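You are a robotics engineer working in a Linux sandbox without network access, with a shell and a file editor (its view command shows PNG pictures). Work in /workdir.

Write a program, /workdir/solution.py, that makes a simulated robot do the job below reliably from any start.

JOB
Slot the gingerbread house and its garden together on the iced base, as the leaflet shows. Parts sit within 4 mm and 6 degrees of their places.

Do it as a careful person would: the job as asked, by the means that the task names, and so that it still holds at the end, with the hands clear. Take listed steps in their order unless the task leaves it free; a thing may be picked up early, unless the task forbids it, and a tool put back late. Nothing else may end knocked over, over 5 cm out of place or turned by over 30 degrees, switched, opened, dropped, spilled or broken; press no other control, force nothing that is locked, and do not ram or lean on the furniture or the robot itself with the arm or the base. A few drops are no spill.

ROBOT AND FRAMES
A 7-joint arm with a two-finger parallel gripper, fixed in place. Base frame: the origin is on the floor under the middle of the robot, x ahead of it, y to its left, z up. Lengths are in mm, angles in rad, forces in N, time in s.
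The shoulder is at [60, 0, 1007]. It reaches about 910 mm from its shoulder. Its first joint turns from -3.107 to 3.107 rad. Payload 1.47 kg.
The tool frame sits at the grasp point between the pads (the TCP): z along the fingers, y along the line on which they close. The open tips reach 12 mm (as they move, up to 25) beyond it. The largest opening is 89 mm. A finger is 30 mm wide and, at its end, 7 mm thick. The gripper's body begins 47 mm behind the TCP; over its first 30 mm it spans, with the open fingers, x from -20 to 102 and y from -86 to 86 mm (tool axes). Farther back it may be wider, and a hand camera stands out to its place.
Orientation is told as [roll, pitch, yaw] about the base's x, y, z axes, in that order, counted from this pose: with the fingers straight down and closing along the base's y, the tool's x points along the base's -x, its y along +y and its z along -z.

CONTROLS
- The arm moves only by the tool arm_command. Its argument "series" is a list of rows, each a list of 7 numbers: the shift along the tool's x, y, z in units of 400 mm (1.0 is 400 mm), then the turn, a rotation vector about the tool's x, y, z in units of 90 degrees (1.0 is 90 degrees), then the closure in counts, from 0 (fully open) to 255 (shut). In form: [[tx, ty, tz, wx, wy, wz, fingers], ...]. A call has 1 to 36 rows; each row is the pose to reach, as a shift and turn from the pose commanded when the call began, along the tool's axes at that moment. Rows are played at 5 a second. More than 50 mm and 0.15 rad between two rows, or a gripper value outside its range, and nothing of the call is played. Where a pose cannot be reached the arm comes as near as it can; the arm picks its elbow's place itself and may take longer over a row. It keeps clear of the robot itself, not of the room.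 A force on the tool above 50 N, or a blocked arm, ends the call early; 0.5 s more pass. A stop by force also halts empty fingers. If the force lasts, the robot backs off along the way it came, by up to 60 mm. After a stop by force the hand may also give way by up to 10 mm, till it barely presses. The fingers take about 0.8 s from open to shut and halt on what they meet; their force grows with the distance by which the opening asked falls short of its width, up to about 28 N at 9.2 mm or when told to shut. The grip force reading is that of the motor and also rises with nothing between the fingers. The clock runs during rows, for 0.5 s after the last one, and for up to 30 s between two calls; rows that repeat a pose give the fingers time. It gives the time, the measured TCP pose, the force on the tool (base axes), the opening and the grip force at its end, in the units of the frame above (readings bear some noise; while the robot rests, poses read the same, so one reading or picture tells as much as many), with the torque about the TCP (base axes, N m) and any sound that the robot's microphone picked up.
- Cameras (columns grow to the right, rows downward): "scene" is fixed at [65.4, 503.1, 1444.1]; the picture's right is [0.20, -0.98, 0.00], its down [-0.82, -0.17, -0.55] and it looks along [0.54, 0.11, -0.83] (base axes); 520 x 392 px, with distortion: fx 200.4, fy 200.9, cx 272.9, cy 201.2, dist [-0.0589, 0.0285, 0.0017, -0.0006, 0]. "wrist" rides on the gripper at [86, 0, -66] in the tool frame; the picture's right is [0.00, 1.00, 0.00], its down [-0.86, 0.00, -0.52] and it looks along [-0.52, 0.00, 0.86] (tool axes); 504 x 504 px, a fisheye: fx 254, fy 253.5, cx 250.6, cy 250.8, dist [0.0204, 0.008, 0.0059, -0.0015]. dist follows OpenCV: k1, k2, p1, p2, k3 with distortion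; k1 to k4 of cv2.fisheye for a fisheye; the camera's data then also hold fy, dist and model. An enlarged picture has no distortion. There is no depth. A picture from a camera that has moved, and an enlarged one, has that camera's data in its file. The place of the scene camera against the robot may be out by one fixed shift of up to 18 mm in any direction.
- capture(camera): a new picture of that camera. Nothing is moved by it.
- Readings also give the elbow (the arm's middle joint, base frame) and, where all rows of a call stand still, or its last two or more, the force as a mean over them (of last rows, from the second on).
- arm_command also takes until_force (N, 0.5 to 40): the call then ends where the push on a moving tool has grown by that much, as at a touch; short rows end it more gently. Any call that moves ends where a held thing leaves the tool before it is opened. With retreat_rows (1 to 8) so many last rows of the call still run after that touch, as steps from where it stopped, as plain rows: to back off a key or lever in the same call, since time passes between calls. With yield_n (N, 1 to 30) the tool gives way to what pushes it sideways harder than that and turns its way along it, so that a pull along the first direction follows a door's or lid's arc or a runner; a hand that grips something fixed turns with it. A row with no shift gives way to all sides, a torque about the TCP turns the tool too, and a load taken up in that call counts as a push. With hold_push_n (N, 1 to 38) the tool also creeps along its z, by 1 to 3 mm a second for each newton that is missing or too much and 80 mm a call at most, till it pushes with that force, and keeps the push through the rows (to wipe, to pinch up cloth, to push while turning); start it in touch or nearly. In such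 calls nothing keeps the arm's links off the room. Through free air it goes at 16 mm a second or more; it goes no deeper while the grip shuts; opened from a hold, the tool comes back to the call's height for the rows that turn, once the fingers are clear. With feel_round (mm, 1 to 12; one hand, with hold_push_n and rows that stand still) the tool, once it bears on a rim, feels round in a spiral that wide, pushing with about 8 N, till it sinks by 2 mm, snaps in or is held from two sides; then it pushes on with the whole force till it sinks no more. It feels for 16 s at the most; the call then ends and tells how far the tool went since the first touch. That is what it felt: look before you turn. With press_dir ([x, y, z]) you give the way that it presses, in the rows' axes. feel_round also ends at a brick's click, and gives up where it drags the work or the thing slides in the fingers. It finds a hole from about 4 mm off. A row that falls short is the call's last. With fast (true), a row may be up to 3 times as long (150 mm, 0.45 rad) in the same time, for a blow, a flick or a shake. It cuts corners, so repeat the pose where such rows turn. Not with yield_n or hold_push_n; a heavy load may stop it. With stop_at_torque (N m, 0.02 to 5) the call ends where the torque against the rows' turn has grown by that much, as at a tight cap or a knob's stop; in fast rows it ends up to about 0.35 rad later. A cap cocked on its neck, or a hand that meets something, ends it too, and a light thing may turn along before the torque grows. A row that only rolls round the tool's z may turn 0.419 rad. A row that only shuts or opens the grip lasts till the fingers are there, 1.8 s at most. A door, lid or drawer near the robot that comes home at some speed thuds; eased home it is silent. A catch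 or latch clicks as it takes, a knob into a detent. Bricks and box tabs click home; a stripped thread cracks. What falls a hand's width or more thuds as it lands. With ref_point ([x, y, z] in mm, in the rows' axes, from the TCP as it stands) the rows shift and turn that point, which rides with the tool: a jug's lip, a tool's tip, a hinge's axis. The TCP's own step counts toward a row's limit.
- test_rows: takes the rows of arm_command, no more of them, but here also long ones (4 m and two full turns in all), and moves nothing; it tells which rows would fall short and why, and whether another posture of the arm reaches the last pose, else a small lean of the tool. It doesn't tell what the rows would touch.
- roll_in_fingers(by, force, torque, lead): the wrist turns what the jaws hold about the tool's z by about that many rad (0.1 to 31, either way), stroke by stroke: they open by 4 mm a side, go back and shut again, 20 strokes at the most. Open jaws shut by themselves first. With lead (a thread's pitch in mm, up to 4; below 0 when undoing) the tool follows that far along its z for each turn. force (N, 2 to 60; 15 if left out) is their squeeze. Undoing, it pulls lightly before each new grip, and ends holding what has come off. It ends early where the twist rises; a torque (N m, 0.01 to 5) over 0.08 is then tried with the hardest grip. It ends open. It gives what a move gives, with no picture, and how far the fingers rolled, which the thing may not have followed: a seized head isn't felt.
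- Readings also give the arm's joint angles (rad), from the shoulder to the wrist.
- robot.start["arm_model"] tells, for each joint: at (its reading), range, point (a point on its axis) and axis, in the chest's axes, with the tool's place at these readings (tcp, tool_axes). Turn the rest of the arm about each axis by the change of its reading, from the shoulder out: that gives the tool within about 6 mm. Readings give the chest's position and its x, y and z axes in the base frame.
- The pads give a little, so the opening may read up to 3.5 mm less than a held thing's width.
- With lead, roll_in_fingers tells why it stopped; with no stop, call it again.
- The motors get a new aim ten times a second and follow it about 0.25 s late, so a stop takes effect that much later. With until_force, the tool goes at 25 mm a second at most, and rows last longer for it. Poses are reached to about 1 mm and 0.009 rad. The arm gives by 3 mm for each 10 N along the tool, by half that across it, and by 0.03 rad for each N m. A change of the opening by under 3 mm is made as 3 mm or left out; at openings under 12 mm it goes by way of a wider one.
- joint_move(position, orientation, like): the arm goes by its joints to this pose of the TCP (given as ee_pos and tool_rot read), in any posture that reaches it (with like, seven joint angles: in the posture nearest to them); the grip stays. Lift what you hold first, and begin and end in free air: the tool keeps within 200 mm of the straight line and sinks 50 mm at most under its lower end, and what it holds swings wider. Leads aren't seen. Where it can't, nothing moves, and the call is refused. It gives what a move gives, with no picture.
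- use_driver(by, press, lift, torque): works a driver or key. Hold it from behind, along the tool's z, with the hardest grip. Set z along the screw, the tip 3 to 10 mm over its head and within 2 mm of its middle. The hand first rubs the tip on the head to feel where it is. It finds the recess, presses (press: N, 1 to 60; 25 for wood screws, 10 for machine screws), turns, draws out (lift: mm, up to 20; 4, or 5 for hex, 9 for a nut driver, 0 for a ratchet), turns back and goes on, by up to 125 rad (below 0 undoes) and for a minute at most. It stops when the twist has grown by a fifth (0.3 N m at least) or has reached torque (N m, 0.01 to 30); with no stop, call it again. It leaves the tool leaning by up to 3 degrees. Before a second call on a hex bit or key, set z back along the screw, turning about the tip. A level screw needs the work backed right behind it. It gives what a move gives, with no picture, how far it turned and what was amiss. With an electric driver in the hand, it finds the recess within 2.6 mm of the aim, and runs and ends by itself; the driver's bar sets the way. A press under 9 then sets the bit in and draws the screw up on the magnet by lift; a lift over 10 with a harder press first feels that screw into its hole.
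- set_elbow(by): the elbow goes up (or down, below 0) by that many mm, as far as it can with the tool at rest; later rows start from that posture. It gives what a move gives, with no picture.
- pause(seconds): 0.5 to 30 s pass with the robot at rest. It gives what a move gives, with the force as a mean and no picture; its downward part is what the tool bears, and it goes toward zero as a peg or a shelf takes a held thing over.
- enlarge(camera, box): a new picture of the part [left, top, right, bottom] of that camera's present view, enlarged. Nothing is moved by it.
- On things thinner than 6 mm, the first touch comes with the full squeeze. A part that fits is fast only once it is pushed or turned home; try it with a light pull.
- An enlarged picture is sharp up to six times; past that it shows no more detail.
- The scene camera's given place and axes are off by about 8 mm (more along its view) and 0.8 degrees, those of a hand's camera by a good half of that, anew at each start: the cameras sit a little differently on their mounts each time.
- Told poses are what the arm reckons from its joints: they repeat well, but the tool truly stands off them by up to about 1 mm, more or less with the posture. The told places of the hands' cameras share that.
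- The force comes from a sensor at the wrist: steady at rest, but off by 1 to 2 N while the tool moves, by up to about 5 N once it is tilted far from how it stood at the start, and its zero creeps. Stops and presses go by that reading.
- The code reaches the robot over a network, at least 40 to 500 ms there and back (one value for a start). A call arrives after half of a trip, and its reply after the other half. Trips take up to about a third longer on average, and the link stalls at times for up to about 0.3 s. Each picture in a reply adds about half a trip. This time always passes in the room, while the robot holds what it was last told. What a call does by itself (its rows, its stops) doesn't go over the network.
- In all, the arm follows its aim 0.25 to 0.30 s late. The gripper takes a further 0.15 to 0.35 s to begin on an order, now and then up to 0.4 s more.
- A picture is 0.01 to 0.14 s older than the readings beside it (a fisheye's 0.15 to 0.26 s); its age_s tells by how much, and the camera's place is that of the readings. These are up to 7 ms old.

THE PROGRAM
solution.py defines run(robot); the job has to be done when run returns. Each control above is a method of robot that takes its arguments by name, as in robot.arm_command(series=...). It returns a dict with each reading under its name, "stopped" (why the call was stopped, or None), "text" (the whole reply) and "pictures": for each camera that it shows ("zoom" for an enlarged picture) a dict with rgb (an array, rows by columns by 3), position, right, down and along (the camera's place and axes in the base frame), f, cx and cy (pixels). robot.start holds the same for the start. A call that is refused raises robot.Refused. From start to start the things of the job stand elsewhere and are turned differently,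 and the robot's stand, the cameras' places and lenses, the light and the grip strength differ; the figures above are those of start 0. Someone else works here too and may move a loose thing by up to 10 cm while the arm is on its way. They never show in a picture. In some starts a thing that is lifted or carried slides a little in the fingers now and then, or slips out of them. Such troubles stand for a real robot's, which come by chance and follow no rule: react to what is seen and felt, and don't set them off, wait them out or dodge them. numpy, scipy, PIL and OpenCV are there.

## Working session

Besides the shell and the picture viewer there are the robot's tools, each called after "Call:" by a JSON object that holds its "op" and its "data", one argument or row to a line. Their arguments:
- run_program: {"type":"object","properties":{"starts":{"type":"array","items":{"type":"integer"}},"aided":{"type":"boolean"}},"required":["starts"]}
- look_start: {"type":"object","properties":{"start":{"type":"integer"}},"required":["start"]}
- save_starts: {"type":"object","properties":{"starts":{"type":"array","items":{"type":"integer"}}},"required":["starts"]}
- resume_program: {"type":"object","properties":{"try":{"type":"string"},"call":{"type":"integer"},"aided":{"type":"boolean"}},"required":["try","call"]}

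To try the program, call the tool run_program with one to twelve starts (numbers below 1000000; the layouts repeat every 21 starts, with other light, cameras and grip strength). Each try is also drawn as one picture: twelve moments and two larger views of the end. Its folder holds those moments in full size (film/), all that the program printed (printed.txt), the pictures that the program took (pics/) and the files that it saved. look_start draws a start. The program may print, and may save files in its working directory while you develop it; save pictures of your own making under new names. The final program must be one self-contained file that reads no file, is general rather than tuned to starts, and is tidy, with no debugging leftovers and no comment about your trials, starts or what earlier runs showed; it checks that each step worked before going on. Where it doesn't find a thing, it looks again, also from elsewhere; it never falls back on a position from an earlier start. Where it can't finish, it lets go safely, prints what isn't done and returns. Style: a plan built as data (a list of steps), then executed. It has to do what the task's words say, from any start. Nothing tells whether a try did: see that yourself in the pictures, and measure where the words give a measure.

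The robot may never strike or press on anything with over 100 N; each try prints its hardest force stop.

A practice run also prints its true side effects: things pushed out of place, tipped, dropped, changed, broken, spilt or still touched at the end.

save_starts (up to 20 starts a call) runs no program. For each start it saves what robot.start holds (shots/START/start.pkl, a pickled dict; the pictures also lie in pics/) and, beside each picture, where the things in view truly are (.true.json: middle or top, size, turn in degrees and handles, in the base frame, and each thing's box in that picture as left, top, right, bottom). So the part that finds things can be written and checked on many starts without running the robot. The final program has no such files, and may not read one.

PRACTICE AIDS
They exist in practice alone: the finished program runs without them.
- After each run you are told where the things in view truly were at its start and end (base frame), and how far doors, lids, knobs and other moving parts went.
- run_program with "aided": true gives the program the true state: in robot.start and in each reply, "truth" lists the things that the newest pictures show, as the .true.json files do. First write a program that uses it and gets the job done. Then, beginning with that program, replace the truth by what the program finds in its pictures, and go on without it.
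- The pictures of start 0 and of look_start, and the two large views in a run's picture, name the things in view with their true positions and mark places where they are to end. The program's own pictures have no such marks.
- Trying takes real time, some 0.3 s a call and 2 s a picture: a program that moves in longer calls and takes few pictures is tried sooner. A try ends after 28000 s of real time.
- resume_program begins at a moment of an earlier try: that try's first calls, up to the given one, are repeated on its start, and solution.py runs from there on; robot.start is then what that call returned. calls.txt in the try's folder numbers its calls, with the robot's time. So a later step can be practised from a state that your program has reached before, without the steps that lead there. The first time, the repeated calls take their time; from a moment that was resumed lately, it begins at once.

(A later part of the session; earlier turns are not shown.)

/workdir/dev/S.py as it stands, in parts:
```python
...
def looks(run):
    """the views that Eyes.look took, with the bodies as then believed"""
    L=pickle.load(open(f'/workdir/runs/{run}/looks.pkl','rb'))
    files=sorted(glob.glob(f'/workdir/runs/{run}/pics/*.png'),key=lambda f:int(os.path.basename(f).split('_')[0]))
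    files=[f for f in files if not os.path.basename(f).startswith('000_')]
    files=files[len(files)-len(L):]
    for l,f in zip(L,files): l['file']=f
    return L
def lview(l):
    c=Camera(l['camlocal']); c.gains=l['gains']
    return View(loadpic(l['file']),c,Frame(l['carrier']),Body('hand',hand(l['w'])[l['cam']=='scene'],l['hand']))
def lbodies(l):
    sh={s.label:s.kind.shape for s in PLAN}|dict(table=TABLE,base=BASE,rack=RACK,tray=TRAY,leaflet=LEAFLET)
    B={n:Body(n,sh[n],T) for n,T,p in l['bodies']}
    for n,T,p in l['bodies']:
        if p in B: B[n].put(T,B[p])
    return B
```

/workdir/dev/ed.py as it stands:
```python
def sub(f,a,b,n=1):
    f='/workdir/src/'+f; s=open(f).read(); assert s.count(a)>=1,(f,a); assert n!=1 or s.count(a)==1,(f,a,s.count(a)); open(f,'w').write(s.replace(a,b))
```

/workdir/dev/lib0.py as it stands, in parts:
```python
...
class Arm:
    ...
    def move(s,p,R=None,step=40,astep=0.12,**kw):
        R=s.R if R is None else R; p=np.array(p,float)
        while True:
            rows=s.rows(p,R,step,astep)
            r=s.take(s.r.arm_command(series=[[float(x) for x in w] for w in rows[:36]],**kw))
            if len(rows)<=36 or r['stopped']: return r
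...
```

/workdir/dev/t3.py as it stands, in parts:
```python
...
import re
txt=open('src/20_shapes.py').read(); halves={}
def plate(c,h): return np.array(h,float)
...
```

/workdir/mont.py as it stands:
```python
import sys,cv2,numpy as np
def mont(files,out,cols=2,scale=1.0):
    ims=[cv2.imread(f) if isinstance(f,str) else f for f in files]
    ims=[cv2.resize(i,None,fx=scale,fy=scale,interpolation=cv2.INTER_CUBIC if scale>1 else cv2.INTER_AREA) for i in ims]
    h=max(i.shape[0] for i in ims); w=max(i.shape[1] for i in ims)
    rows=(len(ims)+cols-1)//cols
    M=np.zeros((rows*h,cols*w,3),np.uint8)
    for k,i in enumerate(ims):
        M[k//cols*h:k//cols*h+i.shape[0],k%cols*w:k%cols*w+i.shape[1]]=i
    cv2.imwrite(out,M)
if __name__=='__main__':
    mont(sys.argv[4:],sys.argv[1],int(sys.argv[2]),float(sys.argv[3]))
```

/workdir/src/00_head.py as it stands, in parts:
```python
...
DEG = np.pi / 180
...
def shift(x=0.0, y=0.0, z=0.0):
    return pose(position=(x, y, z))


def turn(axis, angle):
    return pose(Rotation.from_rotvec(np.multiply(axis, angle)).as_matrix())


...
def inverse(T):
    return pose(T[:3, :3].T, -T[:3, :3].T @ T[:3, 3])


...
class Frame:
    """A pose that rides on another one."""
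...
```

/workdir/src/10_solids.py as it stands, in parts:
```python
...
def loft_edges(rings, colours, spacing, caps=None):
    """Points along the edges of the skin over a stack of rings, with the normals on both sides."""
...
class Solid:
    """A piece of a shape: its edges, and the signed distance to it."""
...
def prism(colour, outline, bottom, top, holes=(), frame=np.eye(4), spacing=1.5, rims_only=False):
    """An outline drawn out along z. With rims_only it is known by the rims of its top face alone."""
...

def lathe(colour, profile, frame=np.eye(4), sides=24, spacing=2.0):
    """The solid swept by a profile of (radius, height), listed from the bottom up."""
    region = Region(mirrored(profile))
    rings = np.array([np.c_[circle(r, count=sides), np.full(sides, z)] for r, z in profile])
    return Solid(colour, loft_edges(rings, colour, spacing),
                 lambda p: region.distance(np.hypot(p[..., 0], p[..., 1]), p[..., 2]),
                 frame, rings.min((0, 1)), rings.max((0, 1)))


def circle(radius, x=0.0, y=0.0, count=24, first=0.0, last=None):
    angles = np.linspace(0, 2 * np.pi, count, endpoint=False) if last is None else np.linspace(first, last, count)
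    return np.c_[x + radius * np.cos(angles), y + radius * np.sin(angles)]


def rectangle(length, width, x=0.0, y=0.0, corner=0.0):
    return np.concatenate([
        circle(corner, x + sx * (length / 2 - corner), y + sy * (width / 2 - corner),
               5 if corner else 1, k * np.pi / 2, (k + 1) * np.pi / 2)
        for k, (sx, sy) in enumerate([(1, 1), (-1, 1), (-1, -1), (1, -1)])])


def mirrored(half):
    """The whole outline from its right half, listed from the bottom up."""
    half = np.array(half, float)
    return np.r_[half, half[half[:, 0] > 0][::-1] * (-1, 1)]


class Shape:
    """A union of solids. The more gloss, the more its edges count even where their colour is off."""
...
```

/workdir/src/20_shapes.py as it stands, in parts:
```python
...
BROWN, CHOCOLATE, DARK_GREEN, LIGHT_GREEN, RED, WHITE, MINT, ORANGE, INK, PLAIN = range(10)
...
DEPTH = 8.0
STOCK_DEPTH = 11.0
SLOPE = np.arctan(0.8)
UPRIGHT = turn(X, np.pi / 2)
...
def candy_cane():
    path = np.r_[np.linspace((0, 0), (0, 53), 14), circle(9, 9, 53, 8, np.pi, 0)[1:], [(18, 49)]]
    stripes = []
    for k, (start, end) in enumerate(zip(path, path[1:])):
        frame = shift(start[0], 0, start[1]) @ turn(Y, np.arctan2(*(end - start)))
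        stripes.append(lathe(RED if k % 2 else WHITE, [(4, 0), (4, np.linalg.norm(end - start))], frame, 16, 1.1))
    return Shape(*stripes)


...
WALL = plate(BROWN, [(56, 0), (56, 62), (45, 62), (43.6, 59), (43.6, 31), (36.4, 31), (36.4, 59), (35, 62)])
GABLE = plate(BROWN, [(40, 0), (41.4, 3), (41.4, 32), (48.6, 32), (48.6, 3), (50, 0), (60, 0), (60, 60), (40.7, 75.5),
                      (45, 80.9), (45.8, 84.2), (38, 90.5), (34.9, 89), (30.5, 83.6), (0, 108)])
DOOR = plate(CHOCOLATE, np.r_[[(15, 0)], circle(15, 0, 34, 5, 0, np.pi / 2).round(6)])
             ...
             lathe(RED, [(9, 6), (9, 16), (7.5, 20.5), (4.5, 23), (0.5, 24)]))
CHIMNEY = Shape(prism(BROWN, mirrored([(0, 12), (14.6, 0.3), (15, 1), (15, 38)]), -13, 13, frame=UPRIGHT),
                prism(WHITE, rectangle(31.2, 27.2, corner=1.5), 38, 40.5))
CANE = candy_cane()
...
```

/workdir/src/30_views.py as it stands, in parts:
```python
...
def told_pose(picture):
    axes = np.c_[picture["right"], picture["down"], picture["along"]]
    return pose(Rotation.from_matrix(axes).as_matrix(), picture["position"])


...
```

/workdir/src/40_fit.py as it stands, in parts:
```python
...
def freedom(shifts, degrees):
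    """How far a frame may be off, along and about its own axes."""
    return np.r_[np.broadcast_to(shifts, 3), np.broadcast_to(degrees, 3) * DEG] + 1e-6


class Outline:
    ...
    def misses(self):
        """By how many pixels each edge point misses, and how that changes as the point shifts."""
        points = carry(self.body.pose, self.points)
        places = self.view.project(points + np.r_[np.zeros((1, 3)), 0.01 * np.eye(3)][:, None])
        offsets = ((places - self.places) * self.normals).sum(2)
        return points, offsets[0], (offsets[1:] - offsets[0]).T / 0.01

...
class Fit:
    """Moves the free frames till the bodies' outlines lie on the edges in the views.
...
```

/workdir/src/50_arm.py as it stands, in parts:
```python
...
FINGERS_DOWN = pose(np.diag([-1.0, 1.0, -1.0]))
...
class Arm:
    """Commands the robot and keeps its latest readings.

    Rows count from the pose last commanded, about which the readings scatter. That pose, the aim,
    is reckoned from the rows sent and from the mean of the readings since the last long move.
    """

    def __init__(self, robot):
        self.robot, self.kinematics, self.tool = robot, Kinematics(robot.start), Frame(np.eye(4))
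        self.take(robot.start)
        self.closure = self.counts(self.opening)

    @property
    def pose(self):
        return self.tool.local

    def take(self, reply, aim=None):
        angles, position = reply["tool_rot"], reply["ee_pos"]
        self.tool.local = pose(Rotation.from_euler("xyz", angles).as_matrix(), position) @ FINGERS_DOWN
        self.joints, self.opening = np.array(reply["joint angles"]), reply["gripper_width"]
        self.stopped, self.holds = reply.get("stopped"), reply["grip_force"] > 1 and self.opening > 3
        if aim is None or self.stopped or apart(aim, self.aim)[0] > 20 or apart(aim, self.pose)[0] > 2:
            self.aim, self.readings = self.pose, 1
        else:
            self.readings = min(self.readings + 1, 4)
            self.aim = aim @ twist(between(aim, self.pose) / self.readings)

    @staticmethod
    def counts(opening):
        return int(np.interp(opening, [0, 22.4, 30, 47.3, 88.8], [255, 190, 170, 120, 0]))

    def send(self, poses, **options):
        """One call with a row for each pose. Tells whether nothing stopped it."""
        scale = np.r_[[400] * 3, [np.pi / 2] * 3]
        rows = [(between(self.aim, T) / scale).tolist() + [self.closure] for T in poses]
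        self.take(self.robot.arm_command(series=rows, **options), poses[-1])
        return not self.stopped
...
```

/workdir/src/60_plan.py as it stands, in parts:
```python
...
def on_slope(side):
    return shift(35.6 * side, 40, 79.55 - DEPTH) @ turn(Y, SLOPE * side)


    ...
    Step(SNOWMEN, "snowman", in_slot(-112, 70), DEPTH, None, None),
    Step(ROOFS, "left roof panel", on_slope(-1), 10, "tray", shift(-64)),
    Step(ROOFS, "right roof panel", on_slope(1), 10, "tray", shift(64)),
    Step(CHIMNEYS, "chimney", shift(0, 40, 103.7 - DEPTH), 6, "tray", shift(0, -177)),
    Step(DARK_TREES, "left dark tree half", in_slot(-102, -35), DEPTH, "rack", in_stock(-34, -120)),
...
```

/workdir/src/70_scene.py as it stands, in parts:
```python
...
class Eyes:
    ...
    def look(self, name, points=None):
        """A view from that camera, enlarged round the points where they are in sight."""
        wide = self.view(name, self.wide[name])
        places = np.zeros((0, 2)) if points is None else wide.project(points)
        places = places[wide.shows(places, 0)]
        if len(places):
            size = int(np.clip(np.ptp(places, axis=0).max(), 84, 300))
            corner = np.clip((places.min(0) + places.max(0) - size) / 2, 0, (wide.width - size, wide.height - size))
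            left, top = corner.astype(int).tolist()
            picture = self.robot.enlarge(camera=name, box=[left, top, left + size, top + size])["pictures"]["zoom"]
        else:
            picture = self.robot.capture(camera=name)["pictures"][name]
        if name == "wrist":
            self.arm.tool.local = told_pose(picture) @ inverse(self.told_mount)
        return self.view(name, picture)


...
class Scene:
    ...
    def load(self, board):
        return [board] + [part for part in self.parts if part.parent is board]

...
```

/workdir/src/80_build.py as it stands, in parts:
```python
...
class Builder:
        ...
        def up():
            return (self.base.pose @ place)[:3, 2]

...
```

```bash
cd /workdir && python3 - <<'E'
import json,glob
seen={}
for f in sorted(glob.glob('shots/*/pics/*.true.json')):
    d=json.load(open(f))
    L=d if isinstance(d,list) else d.get('things',d)
    for x in L:
        seen.setdefault(x['name'],x)
for k,v in seen.items(): print(k,{a:b for a,b in v.items() if a not in('name','box')})
E
cat runs/020_start4/printed.txt | head -60; grep -n -i "chimney" runs/020_start*/dev.log | cut -c1-170 | head -40
```

```text
iced house base {'centre': [436.0, 403.0, 750.0], 'size': [280.0, 230.0, 21.0], 'yaw': -50.0, 'tilt': 0, 'foot_top_z': [740.0, 761.0]}
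gingerbread side wall {'centre': [181.0, 676.0, 780.0], 'size': [112.0, 6.0, 62.0], 'yaw': -47.0, 'tilt': 0, 'foot_top_z': [749.0, 811.0]}
gingerbread gable {'centre': [225.0, 717.0, 803.0], 'size': [120.0, 6.0, 108.0], 'yaw': -47.0, 'tilt': 0, 'foot_top_z': [749.0, 857.0]}
dark tree half {'centre': [114.0, 660.0, 782.0], 'size': [54.0, 6.0, 66.0], 'yaw': -47.0, 'tilt': 0, 'foot_top_z': [749.0, 815.0]}
light tree half {'centre': [205.0, 562.0, 787.0], 'size': [54.0, 6.0, 76.0], 'yaw': -47.0, 'tilt': 0, 'foot_top_z': [749.0, 825.0]}
gingerbread fence {'centre': [93.0, 595.0, 767.0], 'size': [70.0, 6.0, 36.0], 'yaw': -47.0, 'tilt': 0, 'foot_top_z': [749.0, 785.0]}
gingerbread roof panel {'centre': [646.0, 259.0, 772.0], 'size': [90.0, 124.0, 24.0], 'yaw': -46.0, 'tilt': 0, 'foot_top_z': [760.0, 784.0]}
candy cane {'centre': [550.0, 196.0, 782.0], 'size': [28.0, 8.0, 66.0], 'yaw': -46.0, 'tilt': 2, 'foot_top_z': [748.0, 816.0]}
chocolate door {'centre': [97.0, 509.0, 773.0], 'size': [30.0, 6.0, 49.0], 'yaw': -47.0, 'tilt': 0, 'foot_top_z': [749.0, 798.0]}
EXC Trouble("the left candy cane can't be put in its place")
runs/020_start0/dev.log:25:  63.9   fit004 0.7s tray 290/0.94 left_roof_panel 389/0.94 right_roof_panel 346/0.97 chimney 126/0.67 left_candy_cane 44/0.09 right_candy_cane
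runs/020_start0/dev.log:733: 822.1 MOVE chimney
runs/020_start0/dev.log:736: 830.7   fit124 0.2s tray 51/0.98 chimney 151/0.80 right_candy_cane 30/0.67
runs/020_start0/dev.log:737: 830.7         chimney [-1.92  0.92 -0.    0.01 -0.    0.47] 
runs/020_start0/dev.log:740: 833.0   fit125 0.2s tray 32/0.97 chimney 158/0.92 right_candy_cane 183/0.50
runs/020_start0/dev.log:741: 833.0         chimney [ 0.08  1.12 -0.01  0.    0.   -0.51] 
runs/020_start0/dev.log:747: 844.9   fit126 0.7s base 698/0.94 chimney 59/0.87 left_roof_panel 280/0.85 right_roof_panel 142/0.59
runs/020_start0/dev.log:751: 844.9   fit127 0.3s base 198/0.98 chimney 35/0.92 left_roof_panel 102/0.74 right_roof_panel 112/0.78
runs/020_start0/dev.log:757: 849.2   fit128 0.4s base 211/0.98 chimney 35/0.92 left_roof_panel 96/0.70 right_roof_panel 106/0.72
runs/020_start0/dev.log:768: 867.5   fit129 1.1s base 234/0.98 right_side_wall 6/0.44 front_gable 15/0.52 snowman 7/0.64 left_roof_panel 291/0.85 right_roof_panel 226/0.7
runs/020_start0/dev.log:769: 867.5         chimney [-1.17  0.16  0.73 -1.15  1.65 -0.71] 
runs/020_start0/dev.log:773: 867.5 DONE chimney [-1.17  0.16  0.73 -1.15  1.65 -0.71]
runs/020_start0/dev.log:1027:1186.4   fit168 1.4s base 648/0.85 snowman 142/0.79 left_roof_panel 245/0.84 right_roof_panel 282/0.90 chimney 86/0.85 left_dark_tree_half 27
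runs/020_start0/dev.log:1031:1199.8   fit169 1.8s base 1060/0.93 left_side_wall 10/0.77 right_side_wall 31/0.89 door 3/0.03 back_gable 10/0.85 front_gable 13/0.34 snowman
runs/020_start4/dev.log:25:  56.3   fit004 0.7s tray 360/0.97 left_roof_panel 384/0.97 right_roof_panel 353/0.88 chimney 144/0.76 left_candy_cane 44/0.09 right_candy_cane
runs/020_start4/dev.log:440: 507.2 MOVE chimney
runs/020_start4/dev.log:443: 516.0   fit075 0.2s tray 50/0.97 chimney 161/0.85
runs/020_start4/dev.log:444: 516.0         chimney [ 0.1   0.99 -0.    0.    0.    0.28] 
runs/020_start4/dev.log:447: 517.7   fit076 0.2s tray 23/0.66 chimney 121/0.70 right_candy_cane 177/0.49
runs/020_start4/dev.log:448: 517.7         chimney [-1.91  1.25 -0.01  0.   -0.   -1.08] 
runs/020_start4/dev.log:454: 528.4   fit077 0.8s base 885/0.98 chimney 79/0.83 left_roof_panel 259/0.80 right_roof_panel 249/0.87
runs/020_start4/dev.log:458: 528.4   fit078 0.4s base 207/0.98 chimney 38/0.97 left_roof_panel 91/0.68 right_roof_panel 114/0.78
runs/020_start4/dev.log:464: 532.5   fit079 0.4s base 274/0.93 chimney 38/0.97 left_roof_panel 53/0.40 right_roof_panel 96/0.66
runs/020_start4/dev.log:472: 542.2   fit080 1.2s base 282/0.94 right_side_wall 36/0.82 back_gable 5/0.26 snowman 6/0.45 left_roof_panel 144/0.47 right_roof_panel 219/0.70
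runs/020_start4/dev.log:473: 542.2         chimney [-2.97 -1.12  1.74  0.48  4.1   0.56] 
runs/020_start4/dev.log:477: 542.2 DONE chimney [-2.97 -1.12  1.74  0.48  4.1   0.56]
runs/020_start5/dev.log:24:  58.7   fit004 0.7s tray 357/0.94 left_roof_panel 386/0.96 right_roof_panel 361/0.88 chimney 98/0.52 left_candy_cane 89/0.29 right_candy_cane 
runs/020_start8/dev.log:25:  52.5   fit004 0.7s tray 339/0.94 left_roof_panel 274/0.69 right_roof_panel 231/0.57 chimney 144/0.77 left_candy_cane 22/0.04 right_candy_cane
runs/020_start8/dev.log:28:  57.1   fit005 0.7s tray 279/0.89 left_roof_panel 310/0.79 right_roof_panel 385/0.95 chimney 94/0.50 left_candy_cane 43/0.11 right_candy_cane 
runs/020_start8/dev.log:728: 654.4 MOVE chimney
runs/020_start8/dev.log:732: 662.9   fit123 0.2s tray 52/0.95 chimney 150/0.79 right_candy_cane 21/0.62
runs/020_start8/dev.log:733: 662.9         chimney [-1.7   0.97 -0.    0.   -0.   -0.14] 
runs/020_start8/dev.log:736: 664.6   fit124 0.2s tray 46/0.98 chimney 112/0.65 right_candy_cane 187/0.47
runs/020_start8/dev.log:737: 664.6         chimney [ 0.12  1.13 -0.01 -0.   -0.   -0.73] 
runs/020_start8/dev.log:743: 675.1   fit125 0.8s base 783/0.73 chimney 45/0.97 left_roof_panel 265/0.68 right_roof_panel 131/0.55
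runs/020_start8/dev.log:747: 675.1   fit126 0.3s base 251/0.97 chimney 38/0.97 left_roof_panel 54/0.38 right_roof_panel 70/0.53
runs/020_start8/dev.log:753: 679.3   fit127 0.4s base 297/0.89 chimney 38/0.97 left_roof_panel 55/0.40 right_roof_panel 77/0.59
runs/020_start8/dev.log:763: 692.0   fit128 1.1s base 311/0.89 right_side_wall 41/0.93 snowman 9/0.57 left_roof_panel 70/0.24 right_roof_panel 180/0.58 chimney 162/0.73
runs/020_start8/dev.log:764: 692.0         chimney [-4.   -2.38  1.69 -0.1   4.72 -2.85] 
runs/020_start8/dev.log:770: 696.3   fit129 0.8s base 373/0.99 snowman 6/0.36 left_roof_panel 41/0.19 right_roof_panel 103/0.50 chimney 71/0.76
```

```bash
cd /workdir && cat > dev/t10.py <<'E'
exec(open('/workdir/dev/S.py').read())
ims=[]
for run,fits in (('020_start4',(75,76)),('020_start8',(123,124)),('020_start0',(124,125))):
    for l in looks(run):
        if l['fit'] in fits: ims.append(cv2.imread(f'/workdir/runs/{run}/fit%03d.jpg'%l['fit']))
cv2.imwrite('/workdir/v/a.png',np.vstack([np.hstack(ims[:3]),np.hstack(ims[3:6])]))
E
python3 dev/t10.py
```

```text
(no output)
```

View /workdir/v/a.png

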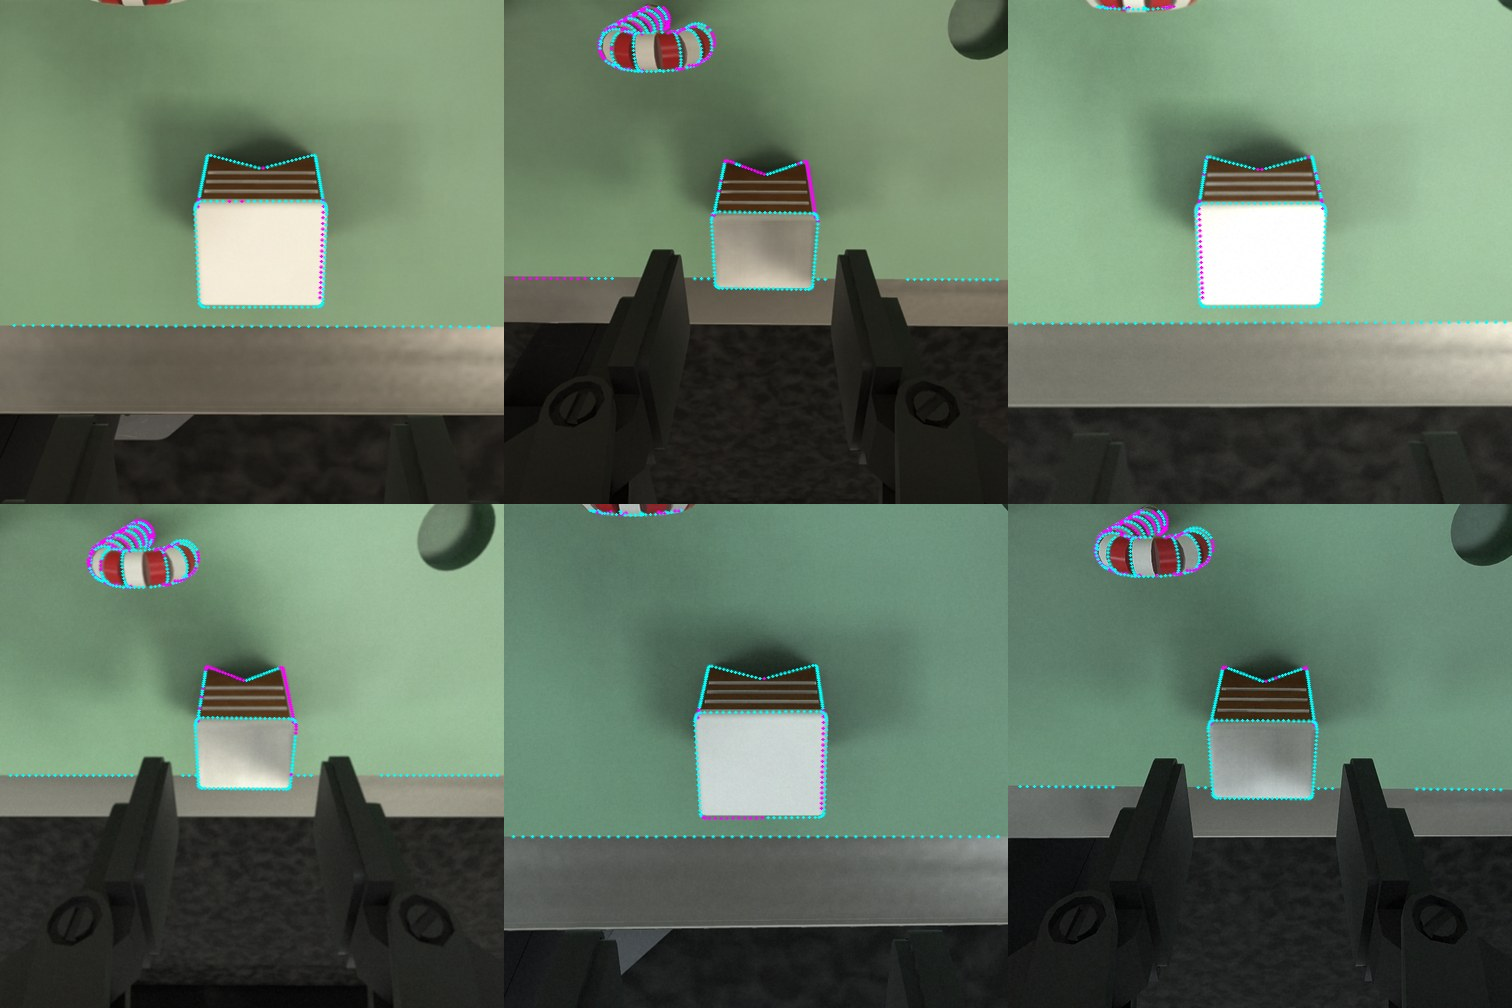

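```bash
cd /workdir && cat > dev/t10.py <<'E'
exec(open('/workdir/dev/S.py').read())
data=[]
for run,fits in (('020_start4',(75,76)),('020_start8',(123,124)),('020_start0',(124,125))):
    L=looks(run)
    for k,l in enumerate(L):
        if l['fit'] in fits: data.append((lview(l),lbodies(L[k+1])))
def chim(L,W,H,t,bl,bw,notch): return Shape(prism(BROWN, mirrored([(0, notch), (bl/2, 0), (bl/2, H)]), -bw/2, bw/2, frame=UPRIGHT), prism(WHITE, rectangle(L, W, corner=1.5), H, H+t))
def score(p):
    sh=chim(*p); tot=0; out=[]
    for v,B in data:
        c=B['chimney']; keep=c.local; c.shape=sh
        f=Fit([v],[c],{c:freedom((2,2,.05),(.05,.05,2))},[B['tray'],c],2.5)
        m=np.concatenate([o.weights*np.exp(-(o.misses()[1]/1.2)**2) for o in f.outlines]); out.append(m.mean()); c.local=keep
    return np.mean(out)
p=[33,29,37,2.5,30,26,12.6]; best=score(p); print(best)
for step in (1,1,0.5,0.5):
    for k in range(len(p)):
        for s in (1,-1):
            while True:
                q=list(p); q[k]+=s*step; v=score(q)
                if v>best+1e-3: p,best=q,v
                else: break
    print(p,best)
E
python3 dev/t10.py
```

```text
Traceback (most recent call last):
  File "/workdir/dev/t10.py", line 15, in <module>
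    p=[33,29,37,2.5,30,26,12.6]; best=score(p); print(best)
                                      ~~~~~^^^
  File "/workdir/dev/t10.py", line 13, in score
    m=np.concatenate([o.weights*np.exp(-(o.misses()[1]/1.2)**2) for o in f.outlines]); out.append(m.mean()); c.local=keep
ValueError: need at least one array to concatenate
```

```bash
cd /workdir && python3 - <<'E'
s=open('dev/t10.py').read()
s=s.replace("if l['fit'] in fits: data.append((lview(l),lbodies(L[k+1])))","""if l['fit'] in fits:
            v,B=lview(l),lbodies(l); c=B['chimney']; Fit([v],[c],{c:freedom((3,3,.05),(.05,.05,2))},[B['tray'],c],6); data.append((v,B))""")
open('dev/t10.py','w').write(s)
E
python3 dev/t10.py
```

```text
0.3492862121648808
[32, 27, 37, 1.5, 30, 26, 9.6] 0.7041545388342861
[32, 27, 37, 1.5, 30, 26, 9.6] 0.7041545388342861
[32, 27, 37, 1.5, 29.5, 26.5, 10.6] 0.7565183593075414
[31.5, 27, 37.5, 1.5, 29.5, 26.0, 10.6] 0.7742942714113638
```

```bash
cd /workdir && cp -r src /tmp/src_before_ctx && python3 - <<'E'
import sys; sys.path.insert(0,'/workdir/dev')
from ed import sub
sub('20_shapes.py','SLOPE = np.arctan(0.8)','SLOPE = 40 * DEG')
sub('20_shapes.py','''(60, 0), (60, 60), (40.7, 75.5),
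                      (45, 80.9), (45.8, 84.2), (38, 90.5), (34.9, 89), (30.5, 83.6), (0, 108)])''','''(60, 0), (60, 58), (40.2, 74.6),
                      (45.3, 80.6), (46, 83.9), (38.3, 90.3), (35, 89.2), (30.2, 83), (0, 108.3)])''')
sub('20_shapes.py','''mirrored([(0, 12), (14.6, 0.3), (15, 1), (15, 38)])''','''mirrored([(0, 11.5), (14.8, 0), (14.8, 38)])''')
sub('20_shapes.py','''prism(WHITE, rectangle(31.2, 27.2, corner=1.5), 38, 40.5))''','''prism(WHITE, rectangle(31.4, 27.2, corner=1.5), 38, 40))''')
sub('20_shapes.py','''    path = np.r_[np.linspace((0, 0), (0, 53), 14), circle(9, 9, 53, 8, np.pi, 0)[1:], [(18, 49)]]
    stripes = []
    for k, (start, end) in enumerate(zip(path, path[1:])):
        frame = shift(start[0], 0, start[1]) @ turn(Y, np.arctan2(*(end - start)))
        stripes.append(lathe(RED if k % 2 else WHITE, [(4, 0), (4, np.linalg.norm(end - start))], frame, 16, 1.1))
    return Shape(*stripes)
''','''    solids = [lathe([WHITE, RED] * 7, [(4, z) for z in np.linspace(0, 53, 14)], sides=16, spacing=1.1)]
    crook = np.r_[circle(9, 9, 53, 8, np.pi, 0), [(18, 49)]]
    for colour, start, end in zip([RED, WHITE] * 4, crook, crook[1:]):
        frame = shift(start[0], 0, start[1]) @ turn(Y, np.arctan2(*(end - start)))
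        solids.append(lathe(colour, [(4, 0), (4, np.linalg.norm(end - start))], frame, 16, 1.1))
    return Shape(*solids)
''')
sub('10_solids.py','''def lathe(colour, profile, frame=np.eye(4), sides=24, spacing=2.0):
    """The solid swept by a profile of (radius, height), listed from the bottom up."""''','''def lathe(colours, profile, frame=np.eye(4), sides=24, spacing=2.0):
    """The solid swept by a profile of (radius, height), listed from the bottom up, in one colour or in stripes."""''')
sub('10_solids.py','''    return Solid(colour, loft_edges(rings, colour, spacing),
                 lambda''','''    return Solid(np.min(colours), loft_edges(rings, colours, spacing),
                 lambda''')
sub('50_arm.py','''    is reckoned from the rows sent and from the mean of the readings since the last long move.
    """
''','''    is reckoned from the rows sent and from the mean of the readings since the last long move. The
    hand camera's pictures tell the tool's pose a little differently, and all poses go by them.
    """
''')
sub('50_arm.py','''Frame(np.eye(4))
        self.take(robot.start)''','''Frame(np.eye(4))
        self.offset = np.eye(4)
        self.take(robot.start)''')
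sub('50_arm.py','''        self.tool.local = pose(Rotation.from_euler("xyz", angles).as_matrix(), position) @ FINGERS_DOWN
''','''        self.reading = pose(Rotation.from_euler("xyz", angles).as_matrix(), position) @ FINGERS_DOWN
        self.tool.local = self.reading @ self.offset
        self.wrench = np.array([reply["ft_force"], 1000 * np.array(reply["ft_torque"])])
''')
sub('50_arm.py','''    @staticmethod
    def counts(''','''    def sighted(self, T):
        """Takes up the tool's pose as a picture tells it."""
        offset = inverse(self.reading) @ T
        self.aim, self.offset, self.tool.local = self.aim @ inverse(self.offset) @ offset, offset, T

    @staticmethod
    def counts(''')
sub('70_scene.py','''            self.arm.tool.local = told_pose(picture) @ inverse(self.told_mount)''','''            self.arm.sighted(told_pose(picture) @ inverse(self.told_mount))''')
sub('60_plan.py','''shift(35.6 * side, 40, 79.55 - DEPTH)''','''shift(35.8 * side, 40, 70.8)''')
sub('60_plan.py','''shift(0, 40, 103.7 - DEPTH)''','''shift(0, 40, 96.5)''')
sub('60_plan.py','''on_slope(-1), 10,''','''on_slope(-1), 11,''')
sub('60_plan.py','''on_slope(1), 10,''','''on_slope(1), 11,''')
E
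grep -n "cane" runs/020_start4/dev.log | sed -n 1,200p | awk '$1+0>=0' | grep -E "^[0-9]+: *(7[5-9]|8[0-4])[0-9]\." | cut -c1-220 | head -50
```

```text
706: 751.5 MOVE left candy cane
709: 760.1   fit117 0.4s tray 0/0.00 left_candy_cane 217/0.53 right_candy_cane 152/0.42
710: 760.1         left candy cane [ 5.37  0.12 -0.   -0.52 -8.08 -1.36] 
713: 762.0   fit118 0.3s tray 0/0.00 left_candy_cane 167/0.37 right_candy_cane 171/0.35
714: 762.0         left candy cane [-0.82  0.03 -0.   -0.41 -1.59 -0.96] 
717: 762.0 TROUBLE the left candy cane isn't where it was
719: 764.7   fit119 0.4s tray 359/0.94 left_candy_cane 31/0.07 right_candy_cane 74/0.19
722: 769.6   fit120 0.5s tray 279/0.99 left_candy_cane 15/0.04 right_candy_cane 35/0.08
730: 783.4   fit121 0.5s tray 4/0.02 left_candy_cane 9/0.04 right_candy_cane 38/0.10
741: 808.6   fit123 0.4s tray 0/0.00 left_candy_cane 68/0.20 right_candy_cane 34/0.11
744: 814.6   fit124 0.4s tray 0/0.00 left_candy_cane 19/0.04 right_candy_cane 11/0.02
762: 848.1   fit125 0.4s tray 0/0.00 left_candy_cane 82/0.25 right_candy_cane 59/0.19
```

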